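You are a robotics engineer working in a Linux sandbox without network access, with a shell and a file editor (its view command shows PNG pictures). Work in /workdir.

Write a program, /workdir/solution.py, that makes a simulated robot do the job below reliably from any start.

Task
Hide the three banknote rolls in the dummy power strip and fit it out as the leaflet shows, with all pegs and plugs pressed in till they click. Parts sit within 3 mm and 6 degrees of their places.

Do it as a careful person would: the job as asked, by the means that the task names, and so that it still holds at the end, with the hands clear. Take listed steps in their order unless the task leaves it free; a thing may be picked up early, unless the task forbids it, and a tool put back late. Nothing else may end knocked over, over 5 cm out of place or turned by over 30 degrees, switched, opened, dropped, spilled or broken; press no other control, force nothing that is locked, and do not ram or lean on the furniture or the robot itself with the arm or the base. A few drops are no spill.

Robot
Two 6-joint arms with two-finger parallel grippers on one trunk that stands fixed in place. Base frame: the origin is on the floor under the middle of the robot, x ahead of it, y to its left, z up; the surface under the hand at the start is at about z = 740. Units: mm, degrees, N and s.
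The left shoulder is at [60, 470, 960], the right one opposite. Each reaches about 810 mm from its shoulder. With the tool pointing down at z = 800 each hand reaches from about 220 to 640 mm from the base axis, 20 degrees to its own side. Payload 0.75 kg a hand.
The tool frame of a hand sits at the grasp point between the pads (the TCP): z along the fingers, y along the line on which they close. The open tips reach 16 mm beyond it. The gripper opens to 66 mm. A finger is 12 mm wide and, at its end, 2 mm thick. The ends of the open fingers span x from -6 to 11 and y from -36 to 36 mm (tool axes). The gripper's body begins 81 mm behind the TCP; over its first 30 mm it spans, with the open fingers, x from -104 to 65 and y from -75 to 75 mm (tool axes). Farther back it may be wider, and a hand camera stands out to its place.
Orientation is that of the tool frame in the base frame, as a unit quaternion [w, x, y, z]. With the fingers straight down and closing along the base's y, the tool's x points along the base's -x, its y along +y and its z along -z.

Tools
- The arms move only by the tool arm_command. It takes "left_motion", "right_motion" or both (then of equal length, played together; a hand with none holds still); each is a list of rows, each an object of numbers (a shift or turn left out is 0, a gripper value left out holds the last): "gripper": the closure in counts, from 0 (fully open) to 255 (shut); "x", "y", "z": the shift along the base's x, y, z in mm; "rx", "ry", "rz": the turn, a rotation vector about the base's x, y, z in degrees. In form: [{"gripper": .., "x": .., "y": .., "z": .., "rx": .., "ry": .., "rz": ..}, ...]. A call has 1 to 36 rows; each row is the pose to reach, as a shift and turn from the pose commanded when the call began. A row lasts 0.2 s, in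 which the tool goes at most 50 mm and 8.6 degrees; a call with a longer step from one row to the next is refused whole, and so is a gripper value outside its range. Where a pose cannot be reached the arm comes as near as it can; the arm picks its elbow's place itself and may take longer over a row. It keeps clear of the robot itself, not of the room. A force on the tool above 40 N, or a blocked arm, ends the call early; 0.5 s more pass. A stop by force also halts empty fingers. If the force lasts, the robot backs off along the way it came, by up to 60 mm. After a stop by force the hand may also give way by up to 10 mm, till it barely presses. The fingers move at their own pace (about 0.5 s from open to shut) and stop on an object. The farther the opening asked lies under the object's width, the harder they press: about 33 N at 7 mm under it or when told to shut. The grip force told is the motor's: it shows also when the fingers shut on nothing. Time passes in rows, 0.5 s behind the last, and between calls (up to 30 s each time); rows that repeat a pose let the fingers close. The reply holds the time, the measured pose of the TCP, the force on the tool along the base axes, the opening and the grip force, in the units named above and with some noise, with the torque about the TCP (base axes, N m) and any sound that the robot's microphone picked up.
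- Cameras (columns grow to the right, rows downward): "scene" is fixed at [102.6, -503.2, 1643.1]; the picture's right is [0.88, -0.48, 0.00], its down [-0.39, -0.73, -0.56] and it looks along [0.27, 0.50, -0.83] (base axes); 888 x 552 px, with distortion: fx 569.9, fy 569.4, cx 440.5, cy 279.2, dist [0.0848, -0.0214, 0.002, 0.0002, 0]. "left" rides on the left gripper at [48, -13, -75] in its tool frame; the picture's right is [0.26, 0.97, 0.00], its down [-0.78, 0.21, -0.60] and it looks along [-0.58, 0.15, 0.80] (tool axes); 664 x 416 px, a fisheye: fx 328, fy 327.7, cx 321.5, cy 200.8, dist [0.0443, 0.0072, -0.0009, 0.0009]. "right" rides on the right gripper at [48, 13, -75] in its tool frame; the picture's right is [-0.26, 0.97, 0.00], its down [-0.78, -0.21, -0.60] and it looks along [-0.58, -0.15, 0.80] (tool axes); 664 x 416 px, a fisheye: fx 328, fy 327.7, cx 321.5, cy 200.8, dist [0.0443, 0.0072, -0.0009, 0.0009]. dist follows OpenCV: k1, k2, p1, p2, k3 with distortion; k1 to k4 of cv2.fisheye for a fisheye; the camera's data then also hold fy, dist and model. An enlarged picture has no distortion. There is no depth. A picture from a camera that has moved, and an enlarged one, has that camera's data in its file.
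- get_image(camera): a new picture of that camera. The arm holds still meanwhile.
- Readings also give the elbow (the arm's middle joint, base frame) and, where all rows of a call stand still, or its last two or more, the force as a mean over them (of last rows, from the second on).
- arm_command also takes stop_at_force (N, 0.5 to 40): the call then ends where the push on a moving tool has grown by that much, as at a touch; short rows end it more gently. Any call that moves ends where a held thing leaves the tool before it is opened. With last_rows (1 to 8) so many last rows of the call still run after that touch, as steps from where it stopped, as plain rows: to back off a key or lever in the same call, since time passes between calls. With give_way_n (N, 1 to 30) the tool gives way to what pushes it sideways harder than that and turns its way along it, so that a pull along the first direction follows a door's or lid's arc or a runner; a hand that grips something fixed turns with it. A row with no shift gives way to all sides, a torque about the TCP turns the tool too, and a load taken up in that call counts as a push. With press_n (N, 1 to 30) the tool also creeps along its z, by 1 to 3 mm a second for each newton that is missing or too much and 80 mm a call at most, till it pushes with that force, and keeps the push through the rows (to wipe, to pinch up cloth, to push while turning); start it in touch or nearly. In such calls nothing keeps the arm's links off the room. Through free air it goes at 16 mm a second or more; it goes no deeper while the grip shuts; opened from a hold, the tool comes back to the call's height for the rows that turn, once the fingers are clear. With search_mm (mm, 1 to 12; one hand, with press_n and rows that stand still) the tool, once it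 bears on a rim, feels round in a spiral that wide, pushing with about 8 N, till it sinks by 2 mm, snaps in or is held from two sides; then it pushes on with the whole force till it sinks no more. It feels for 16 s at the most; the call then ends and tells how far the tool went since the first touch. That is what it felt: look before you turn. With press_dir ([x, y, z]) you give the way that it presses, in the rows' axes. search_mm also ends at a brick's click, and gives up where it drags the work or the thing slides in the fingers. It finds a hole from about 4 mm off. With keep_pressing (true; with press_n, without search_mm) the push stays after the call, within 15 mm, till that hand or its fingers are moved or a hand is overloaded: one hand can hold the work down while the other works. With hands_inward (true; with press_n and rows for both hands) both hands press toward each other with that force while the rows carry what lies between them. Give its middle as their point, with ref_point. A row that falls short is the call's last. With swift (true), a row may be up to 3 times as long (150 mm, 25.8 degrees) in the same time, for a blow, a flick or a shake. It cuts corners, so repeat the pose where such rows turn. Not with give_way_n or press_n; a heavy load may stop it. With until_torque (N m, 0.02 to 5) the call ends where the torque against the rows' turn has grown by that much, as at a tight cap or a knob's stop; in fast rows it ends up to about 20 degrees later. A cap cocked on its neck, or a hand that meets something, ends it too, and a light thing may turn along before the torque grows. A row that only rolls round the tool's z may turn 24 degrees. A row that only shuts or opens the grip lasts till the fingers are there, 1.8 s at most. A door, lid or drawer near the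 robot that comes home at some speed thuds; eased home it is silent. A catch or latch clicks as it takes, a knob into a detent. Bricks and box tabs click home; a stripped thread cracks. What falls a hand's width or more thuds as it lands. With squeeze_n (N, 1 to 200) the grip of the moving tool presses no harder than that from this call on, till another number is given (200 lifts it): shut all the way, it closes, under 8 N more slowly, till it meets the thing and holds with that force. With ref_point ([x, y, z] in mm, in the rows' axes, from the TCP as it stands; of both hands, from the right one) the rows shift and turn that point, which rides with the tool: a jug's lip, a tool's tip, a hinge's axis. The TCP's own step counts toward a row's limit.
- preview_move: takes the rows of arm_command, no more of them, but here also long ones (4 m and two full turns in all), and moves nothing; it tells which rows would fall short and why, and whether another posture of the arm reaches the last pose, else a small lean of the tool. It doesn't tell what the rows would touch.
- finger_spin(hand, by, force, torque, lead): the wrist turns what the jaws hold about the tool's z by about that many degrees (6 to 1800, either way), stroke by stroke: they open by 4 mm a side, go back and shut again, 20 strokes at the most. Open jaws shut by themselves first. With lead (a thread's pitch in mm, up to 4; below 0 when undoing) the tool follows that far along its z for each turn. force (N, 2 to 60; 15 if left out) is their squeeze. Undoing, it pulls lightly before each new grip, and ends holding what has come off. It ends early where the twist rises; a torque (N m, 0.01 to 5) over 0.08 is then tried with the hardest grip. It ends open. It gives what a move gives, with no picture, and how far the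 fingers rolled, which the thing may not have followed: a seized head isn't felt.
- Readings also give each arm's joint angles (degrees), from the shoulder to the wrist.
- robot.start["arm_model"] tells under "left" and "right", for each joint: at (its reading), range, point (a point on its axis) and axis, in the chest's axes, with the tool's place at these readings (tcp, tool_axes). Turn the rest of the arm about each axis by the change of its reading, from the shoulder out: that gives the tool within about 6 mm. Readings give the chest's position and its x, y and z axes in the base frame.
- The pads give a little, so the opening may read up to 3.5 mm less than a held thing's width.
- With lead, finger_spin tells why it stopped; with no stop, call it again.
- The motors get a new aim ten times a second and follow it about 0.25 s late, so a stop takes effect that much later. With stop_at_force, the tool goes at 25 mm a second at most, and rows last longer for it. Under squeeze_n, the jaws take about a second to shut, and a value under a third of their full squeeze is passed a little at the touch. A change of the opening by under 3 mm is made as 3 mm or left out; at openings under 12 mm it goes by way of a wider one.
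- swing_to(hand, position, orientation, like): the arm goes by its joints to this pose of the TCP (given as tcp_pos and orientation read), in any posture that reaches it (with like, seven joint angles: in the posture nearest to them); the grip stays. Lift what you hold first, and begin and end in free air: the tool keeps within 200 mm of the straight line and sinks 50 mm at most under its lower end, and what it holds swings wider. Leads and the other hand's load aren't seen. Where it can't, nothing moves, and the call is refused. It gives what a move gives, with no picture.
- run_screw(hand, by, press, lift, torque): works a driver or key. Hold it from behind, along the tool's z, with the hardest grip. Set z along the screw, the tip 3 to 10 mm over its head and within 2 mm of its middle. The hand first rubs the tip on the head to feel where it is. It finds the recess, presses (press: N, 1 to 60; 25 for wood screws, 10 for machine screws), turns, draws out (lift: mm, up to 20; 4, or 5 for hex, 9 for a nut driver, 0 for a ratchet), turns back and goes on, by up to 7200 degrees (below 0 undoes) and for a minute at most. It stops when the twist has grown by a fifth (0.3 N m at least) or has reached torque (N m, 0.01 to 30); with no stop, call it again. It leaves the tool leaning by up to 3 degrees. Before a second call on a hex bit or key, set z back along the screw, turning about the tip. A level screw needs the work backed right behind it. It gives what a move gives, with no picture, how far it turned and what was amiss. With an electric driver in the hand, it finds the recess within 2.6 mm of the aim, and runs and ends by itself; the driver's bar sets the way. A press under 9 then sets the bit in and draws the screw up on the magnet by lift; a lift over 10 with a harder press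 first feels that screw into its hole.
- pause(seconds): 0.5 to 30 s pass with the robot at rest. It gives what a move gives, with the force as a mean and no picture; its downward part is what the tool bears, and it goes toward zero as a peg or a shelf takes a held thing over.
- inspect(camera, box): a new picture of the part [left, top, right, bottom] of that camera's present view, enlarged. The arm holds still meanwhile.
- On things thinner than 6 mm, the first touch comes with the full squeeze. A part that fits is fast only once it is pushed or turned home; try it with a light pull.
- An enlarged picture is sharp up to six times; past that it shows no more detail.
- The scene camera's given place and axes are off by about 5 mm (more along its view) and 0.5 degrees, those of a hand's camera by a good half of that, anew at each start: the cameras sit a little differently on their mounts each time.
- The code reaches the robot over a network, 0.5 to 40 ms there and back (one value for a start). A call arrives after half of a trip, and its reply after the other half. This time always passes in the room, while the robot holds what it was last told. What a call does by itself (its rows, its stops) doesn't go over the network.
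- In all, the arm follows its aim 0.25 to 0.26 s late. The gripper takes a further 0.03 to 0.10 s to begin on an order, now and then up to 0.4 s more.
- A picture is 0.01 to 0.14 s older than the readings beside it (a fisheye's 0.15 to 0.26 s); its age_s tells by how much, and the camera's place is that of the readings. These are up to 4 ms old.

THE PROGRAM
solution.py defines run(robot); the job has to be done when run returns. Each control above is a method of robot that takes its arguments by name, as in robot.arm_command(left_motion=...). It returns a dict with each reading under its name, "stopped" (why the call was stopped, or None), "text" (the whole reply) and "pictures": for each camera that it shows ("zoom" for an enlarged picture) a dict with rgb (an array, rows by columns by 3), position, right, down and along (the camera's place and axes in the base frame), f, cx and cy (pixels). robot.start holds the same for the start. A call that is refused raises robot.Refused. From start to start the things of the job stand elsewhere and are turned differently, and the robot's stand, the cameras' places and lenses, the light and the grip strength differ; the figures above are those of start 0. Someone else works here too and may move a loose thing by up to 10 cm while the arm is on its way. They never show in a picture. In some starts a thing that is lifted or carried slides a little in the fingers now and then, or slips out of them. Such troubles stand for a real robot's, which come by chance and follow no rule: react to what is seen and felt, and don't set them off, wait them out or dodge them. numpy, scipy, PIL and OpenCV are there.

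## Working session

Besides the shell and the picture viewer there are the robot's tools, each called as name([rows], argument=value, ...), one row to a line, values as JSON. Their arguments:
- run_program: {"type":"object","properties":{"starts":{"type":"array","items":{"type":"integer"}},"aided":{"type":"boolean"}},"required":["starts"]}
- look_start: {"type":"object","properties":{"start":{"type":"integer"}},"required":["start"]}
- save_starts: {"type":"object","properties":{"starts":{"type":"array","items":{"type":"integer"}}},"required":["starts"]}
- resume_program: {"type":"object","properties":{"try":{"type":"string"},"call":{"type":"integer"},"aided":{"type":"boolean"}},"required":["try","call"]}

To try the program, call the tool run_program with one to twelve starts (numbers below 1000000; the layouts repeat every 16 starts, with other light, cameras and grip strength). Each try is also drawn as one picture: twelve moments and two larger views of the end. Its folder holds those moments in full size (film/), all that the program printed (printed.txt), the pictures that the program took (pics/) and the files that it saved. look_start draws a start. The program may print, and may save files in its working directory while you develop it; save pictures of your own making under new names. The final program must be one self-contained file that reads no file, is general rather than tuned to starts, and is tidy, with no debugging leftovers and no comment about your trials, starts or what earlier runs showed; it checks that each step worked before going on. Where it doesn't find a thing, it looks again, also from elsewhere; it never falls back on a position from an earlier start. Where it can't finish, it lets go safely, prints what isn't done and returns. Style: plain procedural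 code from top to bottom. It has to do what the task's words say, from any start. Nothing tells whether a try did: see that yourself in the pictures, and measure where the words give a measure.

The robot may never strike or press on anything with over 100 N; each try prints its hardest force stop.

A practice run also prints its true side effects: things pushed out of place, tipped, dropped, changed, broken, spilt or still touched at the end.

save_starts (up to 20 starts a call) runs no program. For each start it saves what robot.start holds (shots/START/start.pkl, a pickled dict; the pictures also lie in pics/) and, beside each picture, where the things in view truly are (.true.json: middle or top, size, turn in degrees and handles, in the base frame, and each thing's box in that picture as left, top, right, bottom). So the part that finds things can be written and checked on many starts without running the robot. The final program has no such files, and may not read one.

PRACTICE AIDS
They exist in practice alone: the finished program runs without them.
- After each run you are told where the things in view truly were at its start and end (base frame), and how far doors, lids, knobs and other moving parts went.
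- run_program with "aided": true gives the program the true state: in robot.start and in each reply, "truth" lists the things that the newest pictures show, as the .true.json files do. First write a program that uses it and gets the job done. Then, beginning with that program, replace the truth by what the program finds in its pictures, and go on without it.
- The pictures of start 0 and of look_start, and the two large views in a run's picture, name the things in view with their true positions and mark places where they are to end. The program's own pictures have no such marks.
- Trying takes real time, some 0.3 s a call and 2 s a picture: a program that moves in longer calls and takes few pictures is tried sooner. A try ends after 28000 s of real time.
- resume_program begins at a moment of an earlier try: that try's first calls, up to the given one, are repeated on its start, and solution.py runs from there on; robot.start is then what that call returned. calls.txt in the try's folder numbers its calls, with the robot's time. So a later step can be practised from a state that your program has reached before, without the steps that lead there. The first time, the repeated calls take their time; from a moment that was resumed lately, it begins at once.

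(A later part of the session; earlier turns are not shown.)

View /workdir/dev/a.png

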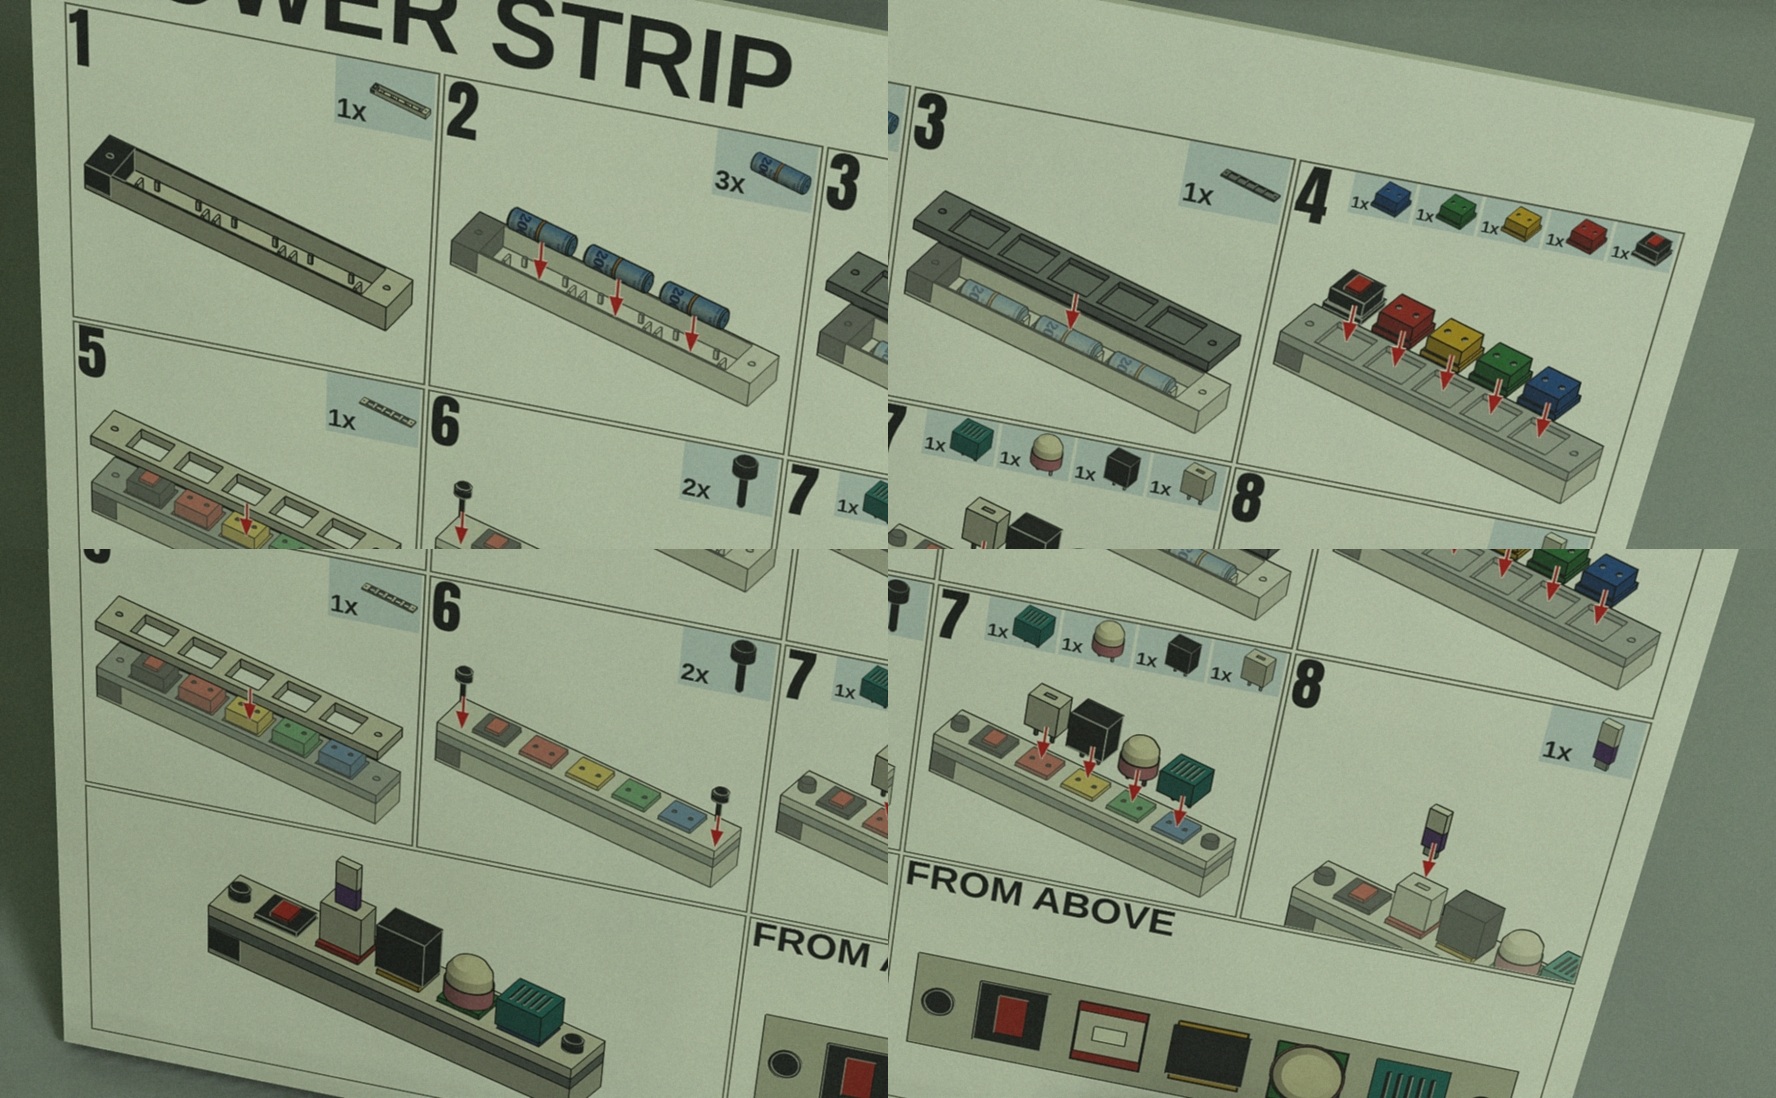

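View /workdir/dev/b.png

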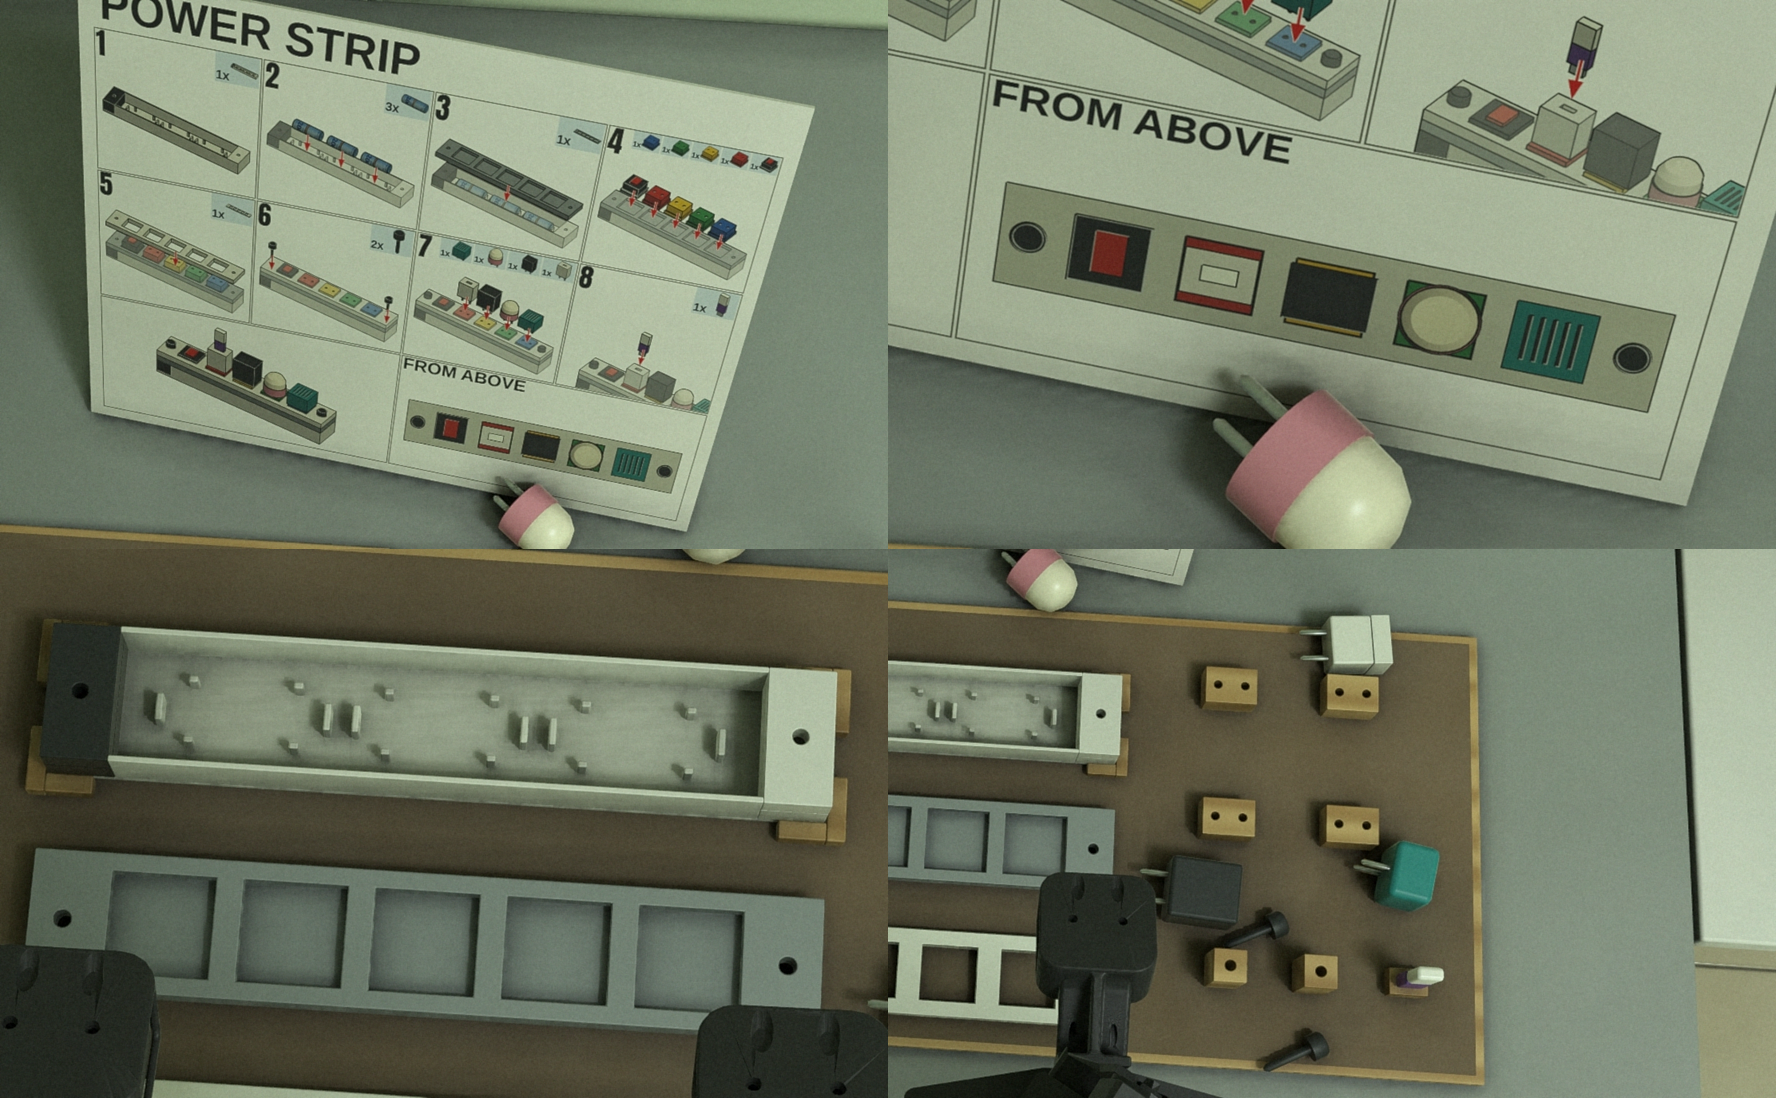

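View /workdir/runs/002_start10/film.png

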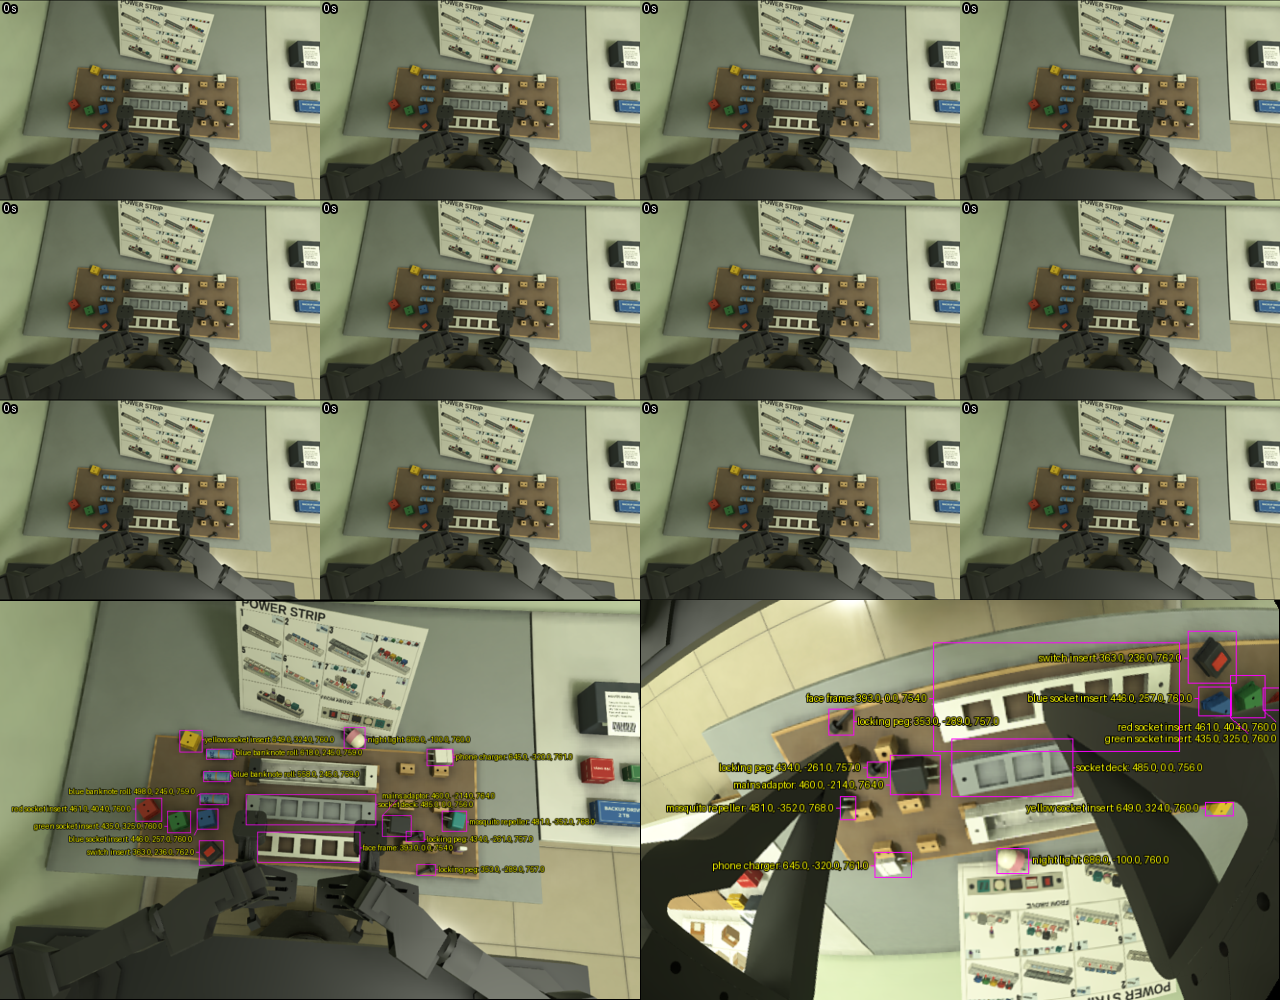

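```bash
cd /workdir; ls -la runs/002_start10/film; python3 -c "
import json,pickle
for i in range(16):
    d=pickle.load(open(f'shots/{i}/start.pkl','rb'))
    print(i,d['left_tcp_pos'],d['right_tcp_pos'],d['chest position'],d['left_grip_width'])
    for c,p in d['pictures'].items():
        if c=='scene' or i<4: print('    ',c,p['position'],p['along'],p['f'],p['cx'],p['cy'],p['dist'],p['rgb'].shape,p['model'])
"; grep -l -i usb shots/*/pics/*.true.json; cat shots/*/pics/*.true.json | grep -o '"name": "[^"]*"' | sort | uniq -c
```

```text
total 2936
drwxr-xr-x 2 agent agent   4096 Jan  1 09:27 .
drwxr-xr-x 4 agent agent   4096 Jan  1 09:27 ..
-rw-r--r-- 1 agent agent 246937 Jan  1  1970 00_0s.png
-rw-r--r-- 1 agent agent 246937 Jan  1  1970 01_0s.png
-rw-r--r-- 1 agent agent 246937 Jan  1  1970 02_0s.png
-rw-r--r-- 1 agent agent 246937 Jan  1  1970 03_0s.png
-rw-r--r-- 1 agent agent 246937 Jan  1  1970 04_0s.png
-rw-r--r-- 1 agent agent 246937 Jan  1  1970 05_0s.png
-rw-r--r-- 1 agent agent 246973 Jan  1  1970 06_0s.png
-rw-r--r-- 1 agent agent 246973 Jan  1  1970 07_0s.png
-rw-r--r-- 1 agent agent 246973 Jan  1  1970 08_0s.png
-rw-r--r-- 1 agent agent 246973 Jan  1  1970 09_0s.png
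-rw-r--r-- 1 agent agent 246973 Jan  1  1970 10_0s.png
-rw-r--r-- 1 agent agent 246973 Jan  1  1970 11_0s.png
0 [369.9, 195.4, 1013.7] [326.3, -137.0, 1015.9] [0.0, 0.1, 960.0] 66.1
     scene [ 102.6 -503.2 1643.1] [ 0.2688  0.4967 -0.8253] 569.9 440.5 279.2 [ 0.0848 -0.0214  0.002   0.0002  0.    ] (552, 888, 3) radial
     right [ 279.1 -123.9 1090.8] [ 0.5711 -0.1601 -0.8052] 328.0 321.5 200.8 [ 0.0443  0.0072 -0.0009  0.0009] (416, 664, 3) fisheye
     left [ 322.9  181.8 1089.1] [ 0.5702  0.1585 -0.8061] 328.0 321.5 200.8 [ 0.0443  0.0072 -0.0009  0.0009] (416, 664, 3) fisheye
1 [327.2, 136.0, 1038.5] [332.2, -122.3, 994.5] [0.0, -0.1, 960.1] 65.9
     scene [ 163.2 -484.6 1668.6] [ 0.2924  0.488  -0.8224] 593.4 440.5 279.2 [ 0.0848 -0.0214  0.002   0.0002  0.    ] (552, 888, 3) radial
     right [ 284.6 -109.5 1069.4] [ 0.5703 -0.1611 -0.8055] 328.0 321.5 200.8 [ 0.0443  0.0072 -0.0009  0.0009] (416, 664, 3) fisheye
     left [ 279.2  122.1 1114.1] [ 0.5715  0.1572 -0.8053] 328.0 321.5 200.8 [ 0.0443  0.0072 -0.0009  0.0009] (416, 664, 3) fisheye
2 [346.7, 235.2, 1078.4] [345.1, -76.1, 964.3] [0.2, -0.1, 959.8] 66.0
     scene [  56.9 -751.  1177.2] [ 0.334   0.8693 -0.3644] 688.4 440.5 279.2 [ 0.0848 -0.0214  0.002   0.0002  0.    ] (552, 888, 3) radial
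     right [ 297.5  -62.2 1038.9] [ 0.5718 -0.1616 -0.8044] 328.0 321.5 200.8 [ 0.0443  0.0072 -0.0009  0.0009] (416, 664, 3) fisheye
     left [ 299.5  221.8 1153.8] [ 0.5688  0.1601 -0.8067] 328.0 321.5 200.8 [ 0.0443  0.0072 -0.0009  0.0009] (416, 664, 3) fisheye
3 [370.2, 194.3, 1026.9] [323.7, -143.5, 1010.0] [0.1, -0.0, 959.8] 65.9
     scene [-221.2 -840.4 2257.8] [ 0.4103  0.4485 -0.794 ] 734.1 440.5 279.2 [ 0.0848 -0.0214  0.002   0.0002  0.    ] (552, 888, 3) radial
     right [ 276.3 -130.3 1084.9] [ 0.5728 -0.1544 -0.8051] 328.0 321.5 200.8 [ 0.0443  0.0072 -0.0009  0.0009] (416, 664, 3) fisheye
     left [ 323.   180.9 1102.4] [ 0.5701  0.1586 -0.8062] 328.0 321.5 200.8 [ 0.0443  0.0072 -0.0009  0.0009] (416, 664, 3) fisheye
4 [324.3, 142.2, 992.9] [313.6, -165.1, 1080.2] [0.1, 0.0, 960.1] 66.1
     scene [ 336.5 -794.4 1417.6] [ 0.1446  0.7596 -0.6341] 584.0 440.5 279.2 [ 0.0848 -0.0214  0.002   0.0002  0.    ] (552, 888, 3) radial
5 [373.2, 188.9, 1008.2] [340.0, -98.0, 991.7] [0.1, -0.2, 960.1] 66.1
     scene [ -748.1 -1217.7  2247.9] [ 0.5418  0.553  -0.633 ] 734.1 440.5 279.2 [ 0.0848 -0.0214  0.002   0.0002  0.    ] (552, 888, 3) radial
6 [371.3, 193.1, 995.3] [337.0, -108.0, 1011.1] [-0.1, 0.1, 960.1] 66.1
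     scene [-463.8 -759.5 2127.3] [ 0.5297  0.4353 -0.7279] 734.1 440.5 279.2 [ 0.0848 -0.0214  0.002   0.0002  0.    ] (552, 888, 3) radial
7 [384.0, 166.1, 964.7] [339.6, -100.4, 1045.0] [0.1, -0.0, 960.0] 66.0
     scene [ 262.7 -715.1 1385.5] [ 0.2155  0.7547 -0.6197] 578.2 440.5 279.2 [ 0.0848 -0.0214  0.002   0.0002  0.    ] (552, 888, 3) radial
8 [346.3, 236.0, 1091.2] [393.4, -141.0, 964.5] [0.0, 0.0, 960.0] 65.9
     scene [ 175.3 -525.2 1603.2] [ 0.2523  0.5502 -0.796 ] 555.3 440.5 279.2 [ 0.0848 -0.0214  0.002   0.0002  0.    ] (552, 888, 3) radial
9 [374.6, 186.0, 1013.1] [335.1, -114.3, 1012.4] [0.0, 0.3, 960.0] 66.0
     scene [ 216.   563.5 1688.6] [ 0.2719 -0.4461 -0.8527] 493.7 440.5 279.2 [ 0.0848 -0.0214  0.002   0.0002  0.    ] (552, 888, 3) radial
10 [278.9, 80.7, 1057.4] [269.6, -107.3, 1065.6] [0.1, -0.0, 960.0] 66.0
     scene [ 259.   -34.  1825.1] [ 0.213   0.0137 -0.9769] 592.6 440.5 279.2 [ 0.0848 -0.0214  0.002   0.0002  0.    ] (552, 888, 3) radial
11 [268.1, 110.9, 1062.8] [331.1, -126.2, 1032.8] [0.0, 0.0, 960.0] 65.9
     scene [-134.1 -897.  2178.7] [ 0.3275  0.5357 -0.7783] 734.1 440.5 279.2 [ 0.0848 -0.0214  0.002   0.0002  0.    ] (552, 888, 3) radial
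12 [262.1, 124.7, 1073.8] [271.8, -100.2, 1056.8] [0.0, 0.1, 959.9] 66.0
     scene [ 160.5 -712.5 1500.5] [ 0.2833  0.6595 -0.6962] 588.3 440.5 279.2 [ 0.0848 -0.0214  0.002   0.0002  0.    ] (552, 888, 3) radial
13 [324.3, 141.0, 1007.9] [382.2, -169.1, 965.5] [-0.1, 0.0, 960.0] 65.9
     scene [-244.2 -938.9 2200.4] [ 0.4021  0.4997 -0.7672] 734.1 440.5 279.2 [ 0.0848 -0.0214  0.002   0.0002  0.    ] (552, 888, 3) radial
14 [326.9, 135.3, 991.4] [317.3, -157.4, 1080.9] [0.2, -0.2, 959.8] 66.1
     scene [ 234.7  210.  1843.7] [ 0.2554 -0.1571 -0.954 ] 678.2 440.5 279.2 [ 0.0848 -0.0214  0.002   0.0002  0.    ] (552, 888, 3) radial
15 [325.4, 140.6, 1017.1] [398.3, -126.5, 964.1] [-0.1, -0.1, 960.1] 66.1
     scene [ 201.9   60.7 1830.6] [ 0.1821 -0.0115 -0.9832] 671.4 440.5 279.2 [ 0.0848 -0.0214  0.002   0.0002  0.    ] (552, 888, 3) radial
    144 "name": "blue banknote roll"
     48 "name": "blue socket insert"
     48 "name": "face frame"
     48 "name": "green socket insert"
     96 "name": "locking peg"
     48 "name": "mains adaptor"
     48 "name": "mosquito repeller"
     48 "name": "night light"
     48 "name": "phone charger"
     48 "name": "red socket insert"
     48 "name": "socket deck"
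     48 "name": "switch insert"
     48 "name": "yellow socket insert"
```

```bash
cd /workdir; cat > solution.py <<'EOF'
import numpy as np, pickle, time, os
from scipy.spatial.transform import Rotation as Rot
LOG=[]
def pose(r,h):
    w,x,y,z=r[h+'_orientation']
    return np.array(r[h+'_tcp_pos']),Rot.from_quat([x,y,z,w]).as_matrix()
def run(robot):
    print(os.getcwd(), os.cpu_count())
    st={'r':robot.start}
    cmd={h:pose(robot.start,h) for h in ('left','right')}
    def call(name,**k):
        t=time.time()
        r=getattr(robot,name)(**k)
        LOG.append((name,k,{a:(b if a!='pictures' else {c:{u:v for u,v in p.items() if u!='rgb'} for c,p in b.items()}) for a,b in r.items()},time.time()-t))
        return r
    def go(tg,grip=None,n=None,hold=0):
        m={}
        N=1
        for h,(p,R) in tg.items():
            d=np.array(p)-cmd[h][0]; rv=Rot.from_matrix(R@cmd[h][1].T).as_rotvec(degrees=True)
            m[h]=(d,rv); N=max(N,int(np.ceil(np.linalg.norm(d)/25)),int(np.ceil(np.linalg.norm(rv)/7)))
        N=n or N
        k={}
        for h,(d,rv) in m.items():
            k[h+'_motion']=[dict(zip(('x','y','z','rx','ry','rz'),map(float,np.r_[d,rv]*min(1,(i+1)/N))),**({} if grip is None else {'gripper':grip})) for i in range(N+hold)]
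        r=call('arm_command',**k)
        for h in tg:
            cmd[h]=(np.array(tg[h][0],float),tg[h][1])
            p,R=pose(r,h)
            print(h,'cmd',cmd[h][0].round(1),'err',(p-cmd[h][0]).round(1),Rot.from_matrix(R@cmd[h][1].T).as_rotvec(degrees=True).round(2),r[h+'_ft_force'],r['stopped'],list(r['pictures']),round(LOG[-1][3],2),r['clock'])
        return r
    D=np.diag([-1.,1,-1])
    def O(yaw,tilt): return Rot.from_euler('ZY',[yaw,-tilt],degrees=True).as_matrix()@D
    r=go({'left':([250,520,1050],O(0,0)),'right':([250,-520,1050],O(0,0))})
    print(r['text'])
    call('get_image',camera='scene')
    for box in [[170,160,318,252],[170,240,318,332],[170,300,318,392],[310,150,458,242],[440,150,588,242],[310,230,458,322],[440,230,588,322],[560,130,708,222],[560,210,708,302],[560,280,708,372]]:
        call('inspect',camera='scene',box=box)
    go({'left':([480,150,900],O(0,0))})
    for i in range(6): go({'left':(cmd['left'][0]+[1,0,0],O(0,0))})
    for i in range(6): go({'left':(cmd['left'][0]+[-1,0,0],O(0,0))})
    for i in range(8): go({'left':(cmd['left'][0]+[0,0,2],O(0,0))})
    for i in range(8): go({'left':(cmd['left'][0]+[0,0,-2],O(0,0))})
    for i in range(3): go({'left':(cmd['left'][0],O(0,0))})
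    call('get_image',camera='left')
    for p,y,t in [([480,150,900],0,30),([480,150,900],0,45),([450,100,900],-45,30),([450,150,900],-90,30),([450,300,900],0,0),([450,300,900],90,0),([450,300,900],-90,0),([520,80,860],0,45)]:
        go({'left':(p,O(y,t))})
        call('get_image',camera='left')
    r=call('preview_move',left_motion=[dict(x=200,y=-100)])
    print(r['text'])
    pickle.dump(LOG,open('log.pkl','wb'))
EOF
```

```text
(no output)
```

run_program(starts=[15], aided=true)

```text
start 15: the program ran to its end; ended at 53 s after 62 calls; force stops 0; side effects: none; picture: runs/003_start15/film.png
truly, at the start (base frame, mm): blue banknote roll middle [568.0, 295.0, 759.0], turned 0.0 degrees; blue banknote roll middle [508.0, 295.0, 759.0], turned 0.0 degrees; blue banknote roll middle [448.0, 295.0, 759.0], turned 0.0 degrees; socket deck middle [435.0, 50.0, 756.0], turned -90.0 degrees; switch insert middle [380.0, 277.0, 762.0], turned -173.0 degrees; red socket insert middle [435.0, 386.0, 760.0], turned 79.0 degrees; yellow socket insert middle [752.0, 360.0, 752.0], turned -90.0 degrees; green socket insert middle [326.0, 368.0, 760.0], turned -144.0 degrees; blue socket insert middle [559.0, 418.0, 760.0], turned -58.0 degrees; face frame middle [343.0, 50.0, 754.0], turned -90.0 degrees; locking peg middle [545.0, -332.0, 757.0], turned 123.0 degrees; locking peg middle [392.0, -199.0, 757.0], turned -171.0 degrees; phone charger middle [595.0, -286.0, 761.0], turned 146.0 degrees; mains adaptor middle [466.0, -338.0, 764.0], turned 106.0 degrees; night light middle [521.0, -151.0, 769.0], turned -97.0 degrees; mosquito repeller middle [309.0, -318.0, 768.0], turned -169.0 degrees
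truly, at the end (base frame, mm): blue banknote roll middle [568.0, 295.0, 759.0], turned 0.0 degrees; blue banknote roll middle [508.0, 295.0, 759.0], turned 0.0 degrees; blue banknote roll middle [448.0, 295.0, 759.0], turned 0.0 degrees; socket deck middle [435.0, 50.0, 756.0], turned -90.0 degrees; switch insert middle [380.0, 277.0, 762.0], turned -173.0 degrees; red socket insert middle [435.0, 386.0, 760.0], turned 79.0 degrees; yellow socket insert middle [752.0, 360.0, 752.0], turned -90.0 degrees; green socket insert middle [326.0, 368.0, 760.0], turned -144.0 degrees; blue socket insert middle [559.0, 418.0, 760.0], turned -58.0 degrees; face frame middle [343.0, 50.0, 754.0], turned -90.0 degrees; locking peg middle [545.0, -332.0, 757.0], turned 123.0 degrees; locking peg middle [392.0, -199.0, 757.0], turned -171.0 degrees; phone charger middle [595.0, -286.0, 761.0], turned 146.0 degrees; mains adaptor middle [466.0, -338.0, 764.0], turned 106.0 degrees; night light middle [521.0, -151.0, 769.0], turned -97.0 degrees; mosquito repeller middle [309.0, -318.0, 768.0], turned -169.0 degrees
5 -0.11] [-7.1, 5.0, -6.0] None [] 0.41 20.6
left cmd [480. 150. 912.] err [ -2.9   3.1 -14.4] [ 0.46  1.26 -0.11] [-5.7, 5.0, -5.7] None [] 0.66 21.2
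left cmd [480. 150. 914.] err [ -3.5   3.4 -15.3] [ 0.46  1.38 -0.11] [-4.9, 4.6, -6.9] None [] 0.41 21.9
left cmd [480. 150. 916.] err [ -3.3   3.  -15.9] [ 0.46  1.38 -0.11] [-5.0, 4.0, -6.0] None [] 0.39 22.6
left cmd [480. 150. 914.] err [ -2.7   2.8 -12.4] [ 0.46  1.26 -0.11] [1.1, 0.3, -3.0] None [] 0.4 23.4
left cmd [480. 150. 912.] err [ -2.4   2.5 -10.3] [ 0.46  1.26 -0.11] [3.1, -2.7, -0.6] None [] 0.42 24.1
left cmd [480. 150. 910.] err [-1.4  1.4 -8.4] [ 0.11  0.8  -0.11] [12.6, -8.9, 1.6] None [] 0.43 24.8
left cmd [480. 150. 908.] err [-0.7  1.4 -7.1] [ 0.    0.69 -0.11] [12.5, -8.3, 2.0] None [] 0.41 25.5
left cmd [480. 150. 906.] err [-1.3  1.5 -7. ] [ 0.    0.69 -0.11] [12.3, -9.2, 2.4] None [] 0.42 26.2
left cmd [480. 150. 904.] err [-1.2  1.5 -5.9] [ 0.    0.57 -0.11] [11.2, -8.6, 3.3] None [] 0.67 26.9
left cmd [480. 150. 902.] err [-1.8  1.9 -6.3] [ 0.    0.57 -0.11] [11.2, -8.9, 2.9] None [] 0.44 27.6
left cmd [480. 150. 900.] err [-1.6  1.6 -5. ] [-0.11  0.57 -0.11] [10.7, -8.0, 2.8] None [] 0.42 28.3
left cmd [480. 150. 900.] err [-1.6  1.5 -5.1] [-0.11  0.46 -0.11] [9.4, -6.8, 2.1] None [] 0.38 29.0
left cmd [480. 150. 900.] err [-1.7  1.5 -5.2] [-0.11  0.57 -0.11] [8.6, -5.5, 3.1] None [] 0.39 29.7
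left cmd [480. 150. 900.] err [-1.8  1.5 -5.2] [-0.11  0.57 -0.11] [7.4, -6.2, 1.4] None [] 0.4 30.4
left cmd [480. 150. 900.] err [ -1.8   3.4 -15.5] [1.06 1.76 0.05] [13.0, -11.4, -3.1] None [] 0.92 31.9
left cmd [480. 150. 900.] err [ -0.9   3.7 -14.5] [ 0.96  1.57 -0.22] [10.3, -12.4, -5.2] None [] 0.65 33.0
left cmd [450. 100. 900.] err [-3.8  2.5 -2.9] [ 0.    0.75 -0.26] [-10.7, 5.9, -2.3] None [] 1.16 34.9
left cmd [450. 150. 900.] err [-3.7  2.1  1.6] [-0.1   1.35 -0.28] [-13.4, 6.7, 0.7] None [] 1.19 36.9
left cmd [450. 300. 900.] err [-4.9  0.3 -4.6] [-0.34  0.8  -0.34] [-7.2, 2.1, -4.9] None [] 1.96 40.2
left cmd [450. 300. 900.] err [-3.2  2.1 -1.5] [ 0.97  0.32 -0.4 ] [-5.0, 2.2, -1.4] None [] 1.68 43.3
left cmd [450. 300. 900.] err [-2.8  1.1  3. ] [-0.41  1.86  0.49] [-13.4, 6.2, -0.6] None [] 2.96 49.1
left cmd [520.  80. 860.] err [-3.1  4.5 -0.3] [ 0.01  0.33 -0.62] [-10.1, 13.1, 3.2] None [] 1.91 52.6
left hand would fall short: row 1 (row 1: joint 2 at its end (1 is at the shoulder); short by 113.0 mm and 0.0 degrees; no clear posture reaches the last pose from here)
```

```bash
cd /workdir; ls runs/003_start15 runs/003_start15/pics | tr '\n' ' '; head -52 runs/003_start15/printed.txt | cut -c1-200
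```

```text
runs/003_start15: calls.txt film film.png log.pkl pics printed.txt solution.py  runs/003_start15/pics: 000_left.json 000_left.png 000_right.json 000_right.png 000_scene.json 000_scene.png 002_scene.json 002_scene.png 003_zoom.json 003_zoom.png 004_zoom.json 004_zoom.png 005_zoom.json 005_zoom.png 006_zoom.json 006_zoom.png 007_zoom.json 007_zoom.png 008_zoom.json 008_zoom.png 009_zoom.json 009_zoom.png 010_zoom.json 010_zoom.png 011_zoom.json 011_zoom.png 012_zoom.json 012_zoom.png 049_left.json 049_left.png 052_left.json 052_left.png 054_left.json 054_left.png 056_left.json 056_left.png 059_left.json 059_left.png 061_left.json 061_left.png 064_left.json 064_left.png 067_left.json 067_left.png 069_left.json 069_left.png /workdir/runs/003_start15 2
left cmd [ 250.  520. 1050.] err [ 1.5 -1.2  2. ] [-0.92  0.69 -0.11] [4.5, 0.2, -3.3] None [] 2.17 4.1
right cmd [ 250. -520. 1050.] err [1.8 1.7 3.4] [1.15 0.8  0.34] [3.8, -0.6, -7.0] None [] 2.17 4.1
clock: 4.1
left_tcp_pos: [251.5, 518.8, 1052.0]
left_orientation: [-0.006, 0.001, 1.0, -0.008]
left_ft_force: [4.5, 0.2, -3.3]
left_moment: [0.19, -0.32, 0.05]
left_grip_width: 66.1
left_grasp_force: 0.1
left_joint angles: [-15.0, -30.1, 0.0, 119.7, 0.7, 91.4, -15.1]
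left_elbow: [-36.0, 444.2, 1249.1]
right_tcp_pos: [251.8, -518.3, 1053.4]
right_orientation: [-0.007, -0.003, 1.0, 0.01]
right_ft_force: [3.8, -0.6, -7.0]
right_moment: [-0.16, -0.3, -0.02]
right_grip_width: 66.1
right_grasp_force: 0.0
right_joint angles: [-15.0, -30.0, 0.0, 119.3, 0.8, 91.7, -15.3]
right_elbow: [-35.0, -444.9, 1250.0]
left joints allow a turn about the tool's z of: [160.0, -190.0]
right joints allow a turn about the tool's z of: [190.0, -160.0]
chest position: [-0.1, -0.1, 960.1]
chest axes: [[1.0, 0.0, 0.0], [0.0, 1.0, 0.0], [0.0, 0.0, 1.0]]
left cmd [480. 150. 900.] err [-1.8  3.6  1.4] [-0.57  0.    0.  ] [-15.8, 12.2, -2.1] None [] 2.33 8.6
left cmd [481. 150. 900.] err [-1.3  2.3  1.2] [-0.57 -0.11 -0.11] [-16.6, 12.4, -2.3] None [] 0.43 9.3
left cmd [482. 150. 900.] err [-2.1  2.1  1.5] [-0.57 -0.11 -0.11] [-16.9, 13.7, -2.6] None [] 0.66 10.0
left cmd [483. 150. 900.] err [-2.4  1.5  1.8] [-0.57  0.   -0.11] [-16.9, 12.6, -2.5] None [] 0.42 10.7
left cmd [484. 150. 900.] err [-2.6  1.1  0.7] [-0.57  0.   -0.11] [-16.9, 13.0, -1.8] None [] 0.4 11.4
left cmd [485. 150. 900.] err [-3.2  0.9  0.5] [-0.57  0.   -0.11] [-17.5, 12.6, -2.5] None [] 0.39 12.1
left cmd [486. 150. 900.] err [-3.3  0.   1.4] [-0.57  0.   -0.11] [-14.9, 10.4, -1.9] None [] 0.4 12.8
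left cmd [485. 150. 900.] err [-2.2  0.   1.4] [-0.57  0.   -0.11] [-7.0, 4.4, 0.1] None [] 0.4 13.5
left cmd [484. 150. 900.] err [-1.2  0.1  1.3] [-0.57  0.   -0.11] [2.4, -1.5, 3.5] None [] 0.39 14.2
left cmd [483. 150. 900.] err [-0.7  0.6 -0.1] [-0.46  0.11 -0.11] [8.1, -5.6, 3.2] None [] 0.41 14.9
left cmd [482. 150. 900.] err [-0.3  0.9 -1.4] [-0.46  0.23 -0.11] [8.0, -6.3, 3.2] None [] 0.62 15.6
left cmd [481. 150. 900.] err [-1.1  2.4 -4.7] [-0.23  0.46 -0.11] [10.7, -7.1, 3.0] None [] 0.41 16.3
left cmd [480. 150. 900.] err [-0.5  2.3 -5.7] [-0.11  0.57 -0.11] [11.2, -8.8, 3.5] None [] 0.43 17.0
left cmd [480. 150. 902.] err [-1.   1.9 -7.6] [-0.11  0.57 -0.11] [5.9, -3.0, -0.8] None [] 0.4 17.7
left cmd [480. 150. 904.] err [-1.6  2.1 -9.6] [ 0.    0.8  -0.11] [-2.3, 2.2, -3.7] None [] 0.4 18.4
left cmd [480. 150. 906.] err [ -2.1   2.4 -11.5] [ 0.11  0.92 -0.11] [3.1, -1.3, -3.1] None [] 0.4 19.1
left cmd [480. 150. 908.] err [ -3.    3.1 -12.9] [ 0.34  1.15 -0.11] [-7.0, 6.0, -6.1] None [] 0.41 19.9
left cmd [480. 150. 910.] err [ -2.8   3.1 -13.2] [ 0.34  1.15 -0.11] [-7.1, 5.0, -6.0] None [] 0.41 20.6
left cmd [480. 150. 912.] err [ -2.9   3.1 -14.4] [ 0.46  1.26 -0.11] [-5.7, 5.0, -5.7] None [] 0.66 21.2
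left cmd [480. 150. 914.] err [ -3.5   3.4 -15.3] [ 0.46  1.38 -0.11] [-4.9, 4.6, -6.9] None [] 0.41 21.9
left cmd [480. 150. 916.] err [ -3.3   3.  -15.9] [ 0.46  1.38 -0.11] [-5.0, 4.0, -6.0] None [] 0.39 22.6
left cmd [480. 150. 914.] err [ -2.7   2.8 -12.4] [ 0.46  1.26 -0.11] [1.1, 0.3, -3.0] None [] 0.4 23.4
left cmd [480. 150. 912.] err [ -2.4   2.5 -10.3] [ 0.46  1.26 -0.11] [3.1, -2.7, -0.6] None [] 0.42 24.1
left cmd [480. 150. 910.] err [-1.4  1.4 -8.4] [ 0.11  0.8  -0.11] [12.6, -8.9, 1.6] None [] 0.43 24.8
left cmd [480. 150. 908.] err [-0.7  1.4 -7.1] [ 0.    0.69 -0.11] [12.5, -8.3, 2.0] None [] 0.41 25.5
left cmd [480. 150. 906.] err [-1.3  1.5 -7. ] [ 0.    0.69 -0.11] [12.3, -9.2, 2.4] None [] 0.42 26.2
left cmd [480. 150. 904.] err [-1.2  1.5 -5.9] [ 0.    0.57 -0.11] [11.2, -8.6, 3.3] None [] 0.67 26.9
left cmd [480. 150. 902.] err [-1.8  1.9 -6.3] [ 0.    0.57 -0.11] [11.2, -8.9, 2.9] None [] 0.44 27.6
```

```bash
cd /workdir; cat > dev/mont.py <<'EOF'
import cv2, numpy as np, sys
def mont(fs,out,cols=2,scale=1.0):
    ims=[cv2.imread(f) if isinstance(f,str) else f for f in fs]
    if scale!=1: ims=[cv2.resize(i,None,fx=scale,fy=scale,interpolation=cv2.INTER_AREA if scale<1 else cv2.INTER_CUBIC) for i in ims]
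    H=max(i.shape[0] for i in ims); W=max(i.shape[1] for i in ims)
    rows=(len(ims)+cols-1)//cols
    o=np.zeros((rows*H,cols*W,3),np.uint8)
    for k,i in enumerate(ims):
        y,x=k//cols*H,k%cols*W
        o[y:y+i.shape[0],x:x+i.shape[1]]=i
        if isinstance(fs[k],str): cv2.putText(o,fs[k].split('/')[-1][:-4],(x+4,y+14),0,0.45,(0,255,255),1)
    cv2.imwrite(out,o)
if __name__=='__main__':
    mont(sys.argv[3:],'/workdir/dev/v.png',int(sys.argv[1]),float(sys.argv[2]))
EOF
cd runs/003_start15/pics; python3 ../../../dev/mont.py 2 1 003_zoom.png 004_zoom.png 010_zoom.png 012_zoom.png; cp ../../../dev/v.png ../../../dev/a.png;  python3 ../../../dev/mont.py 3 0.9 0[4-6]*_left.png
```

```text
(no output)
```

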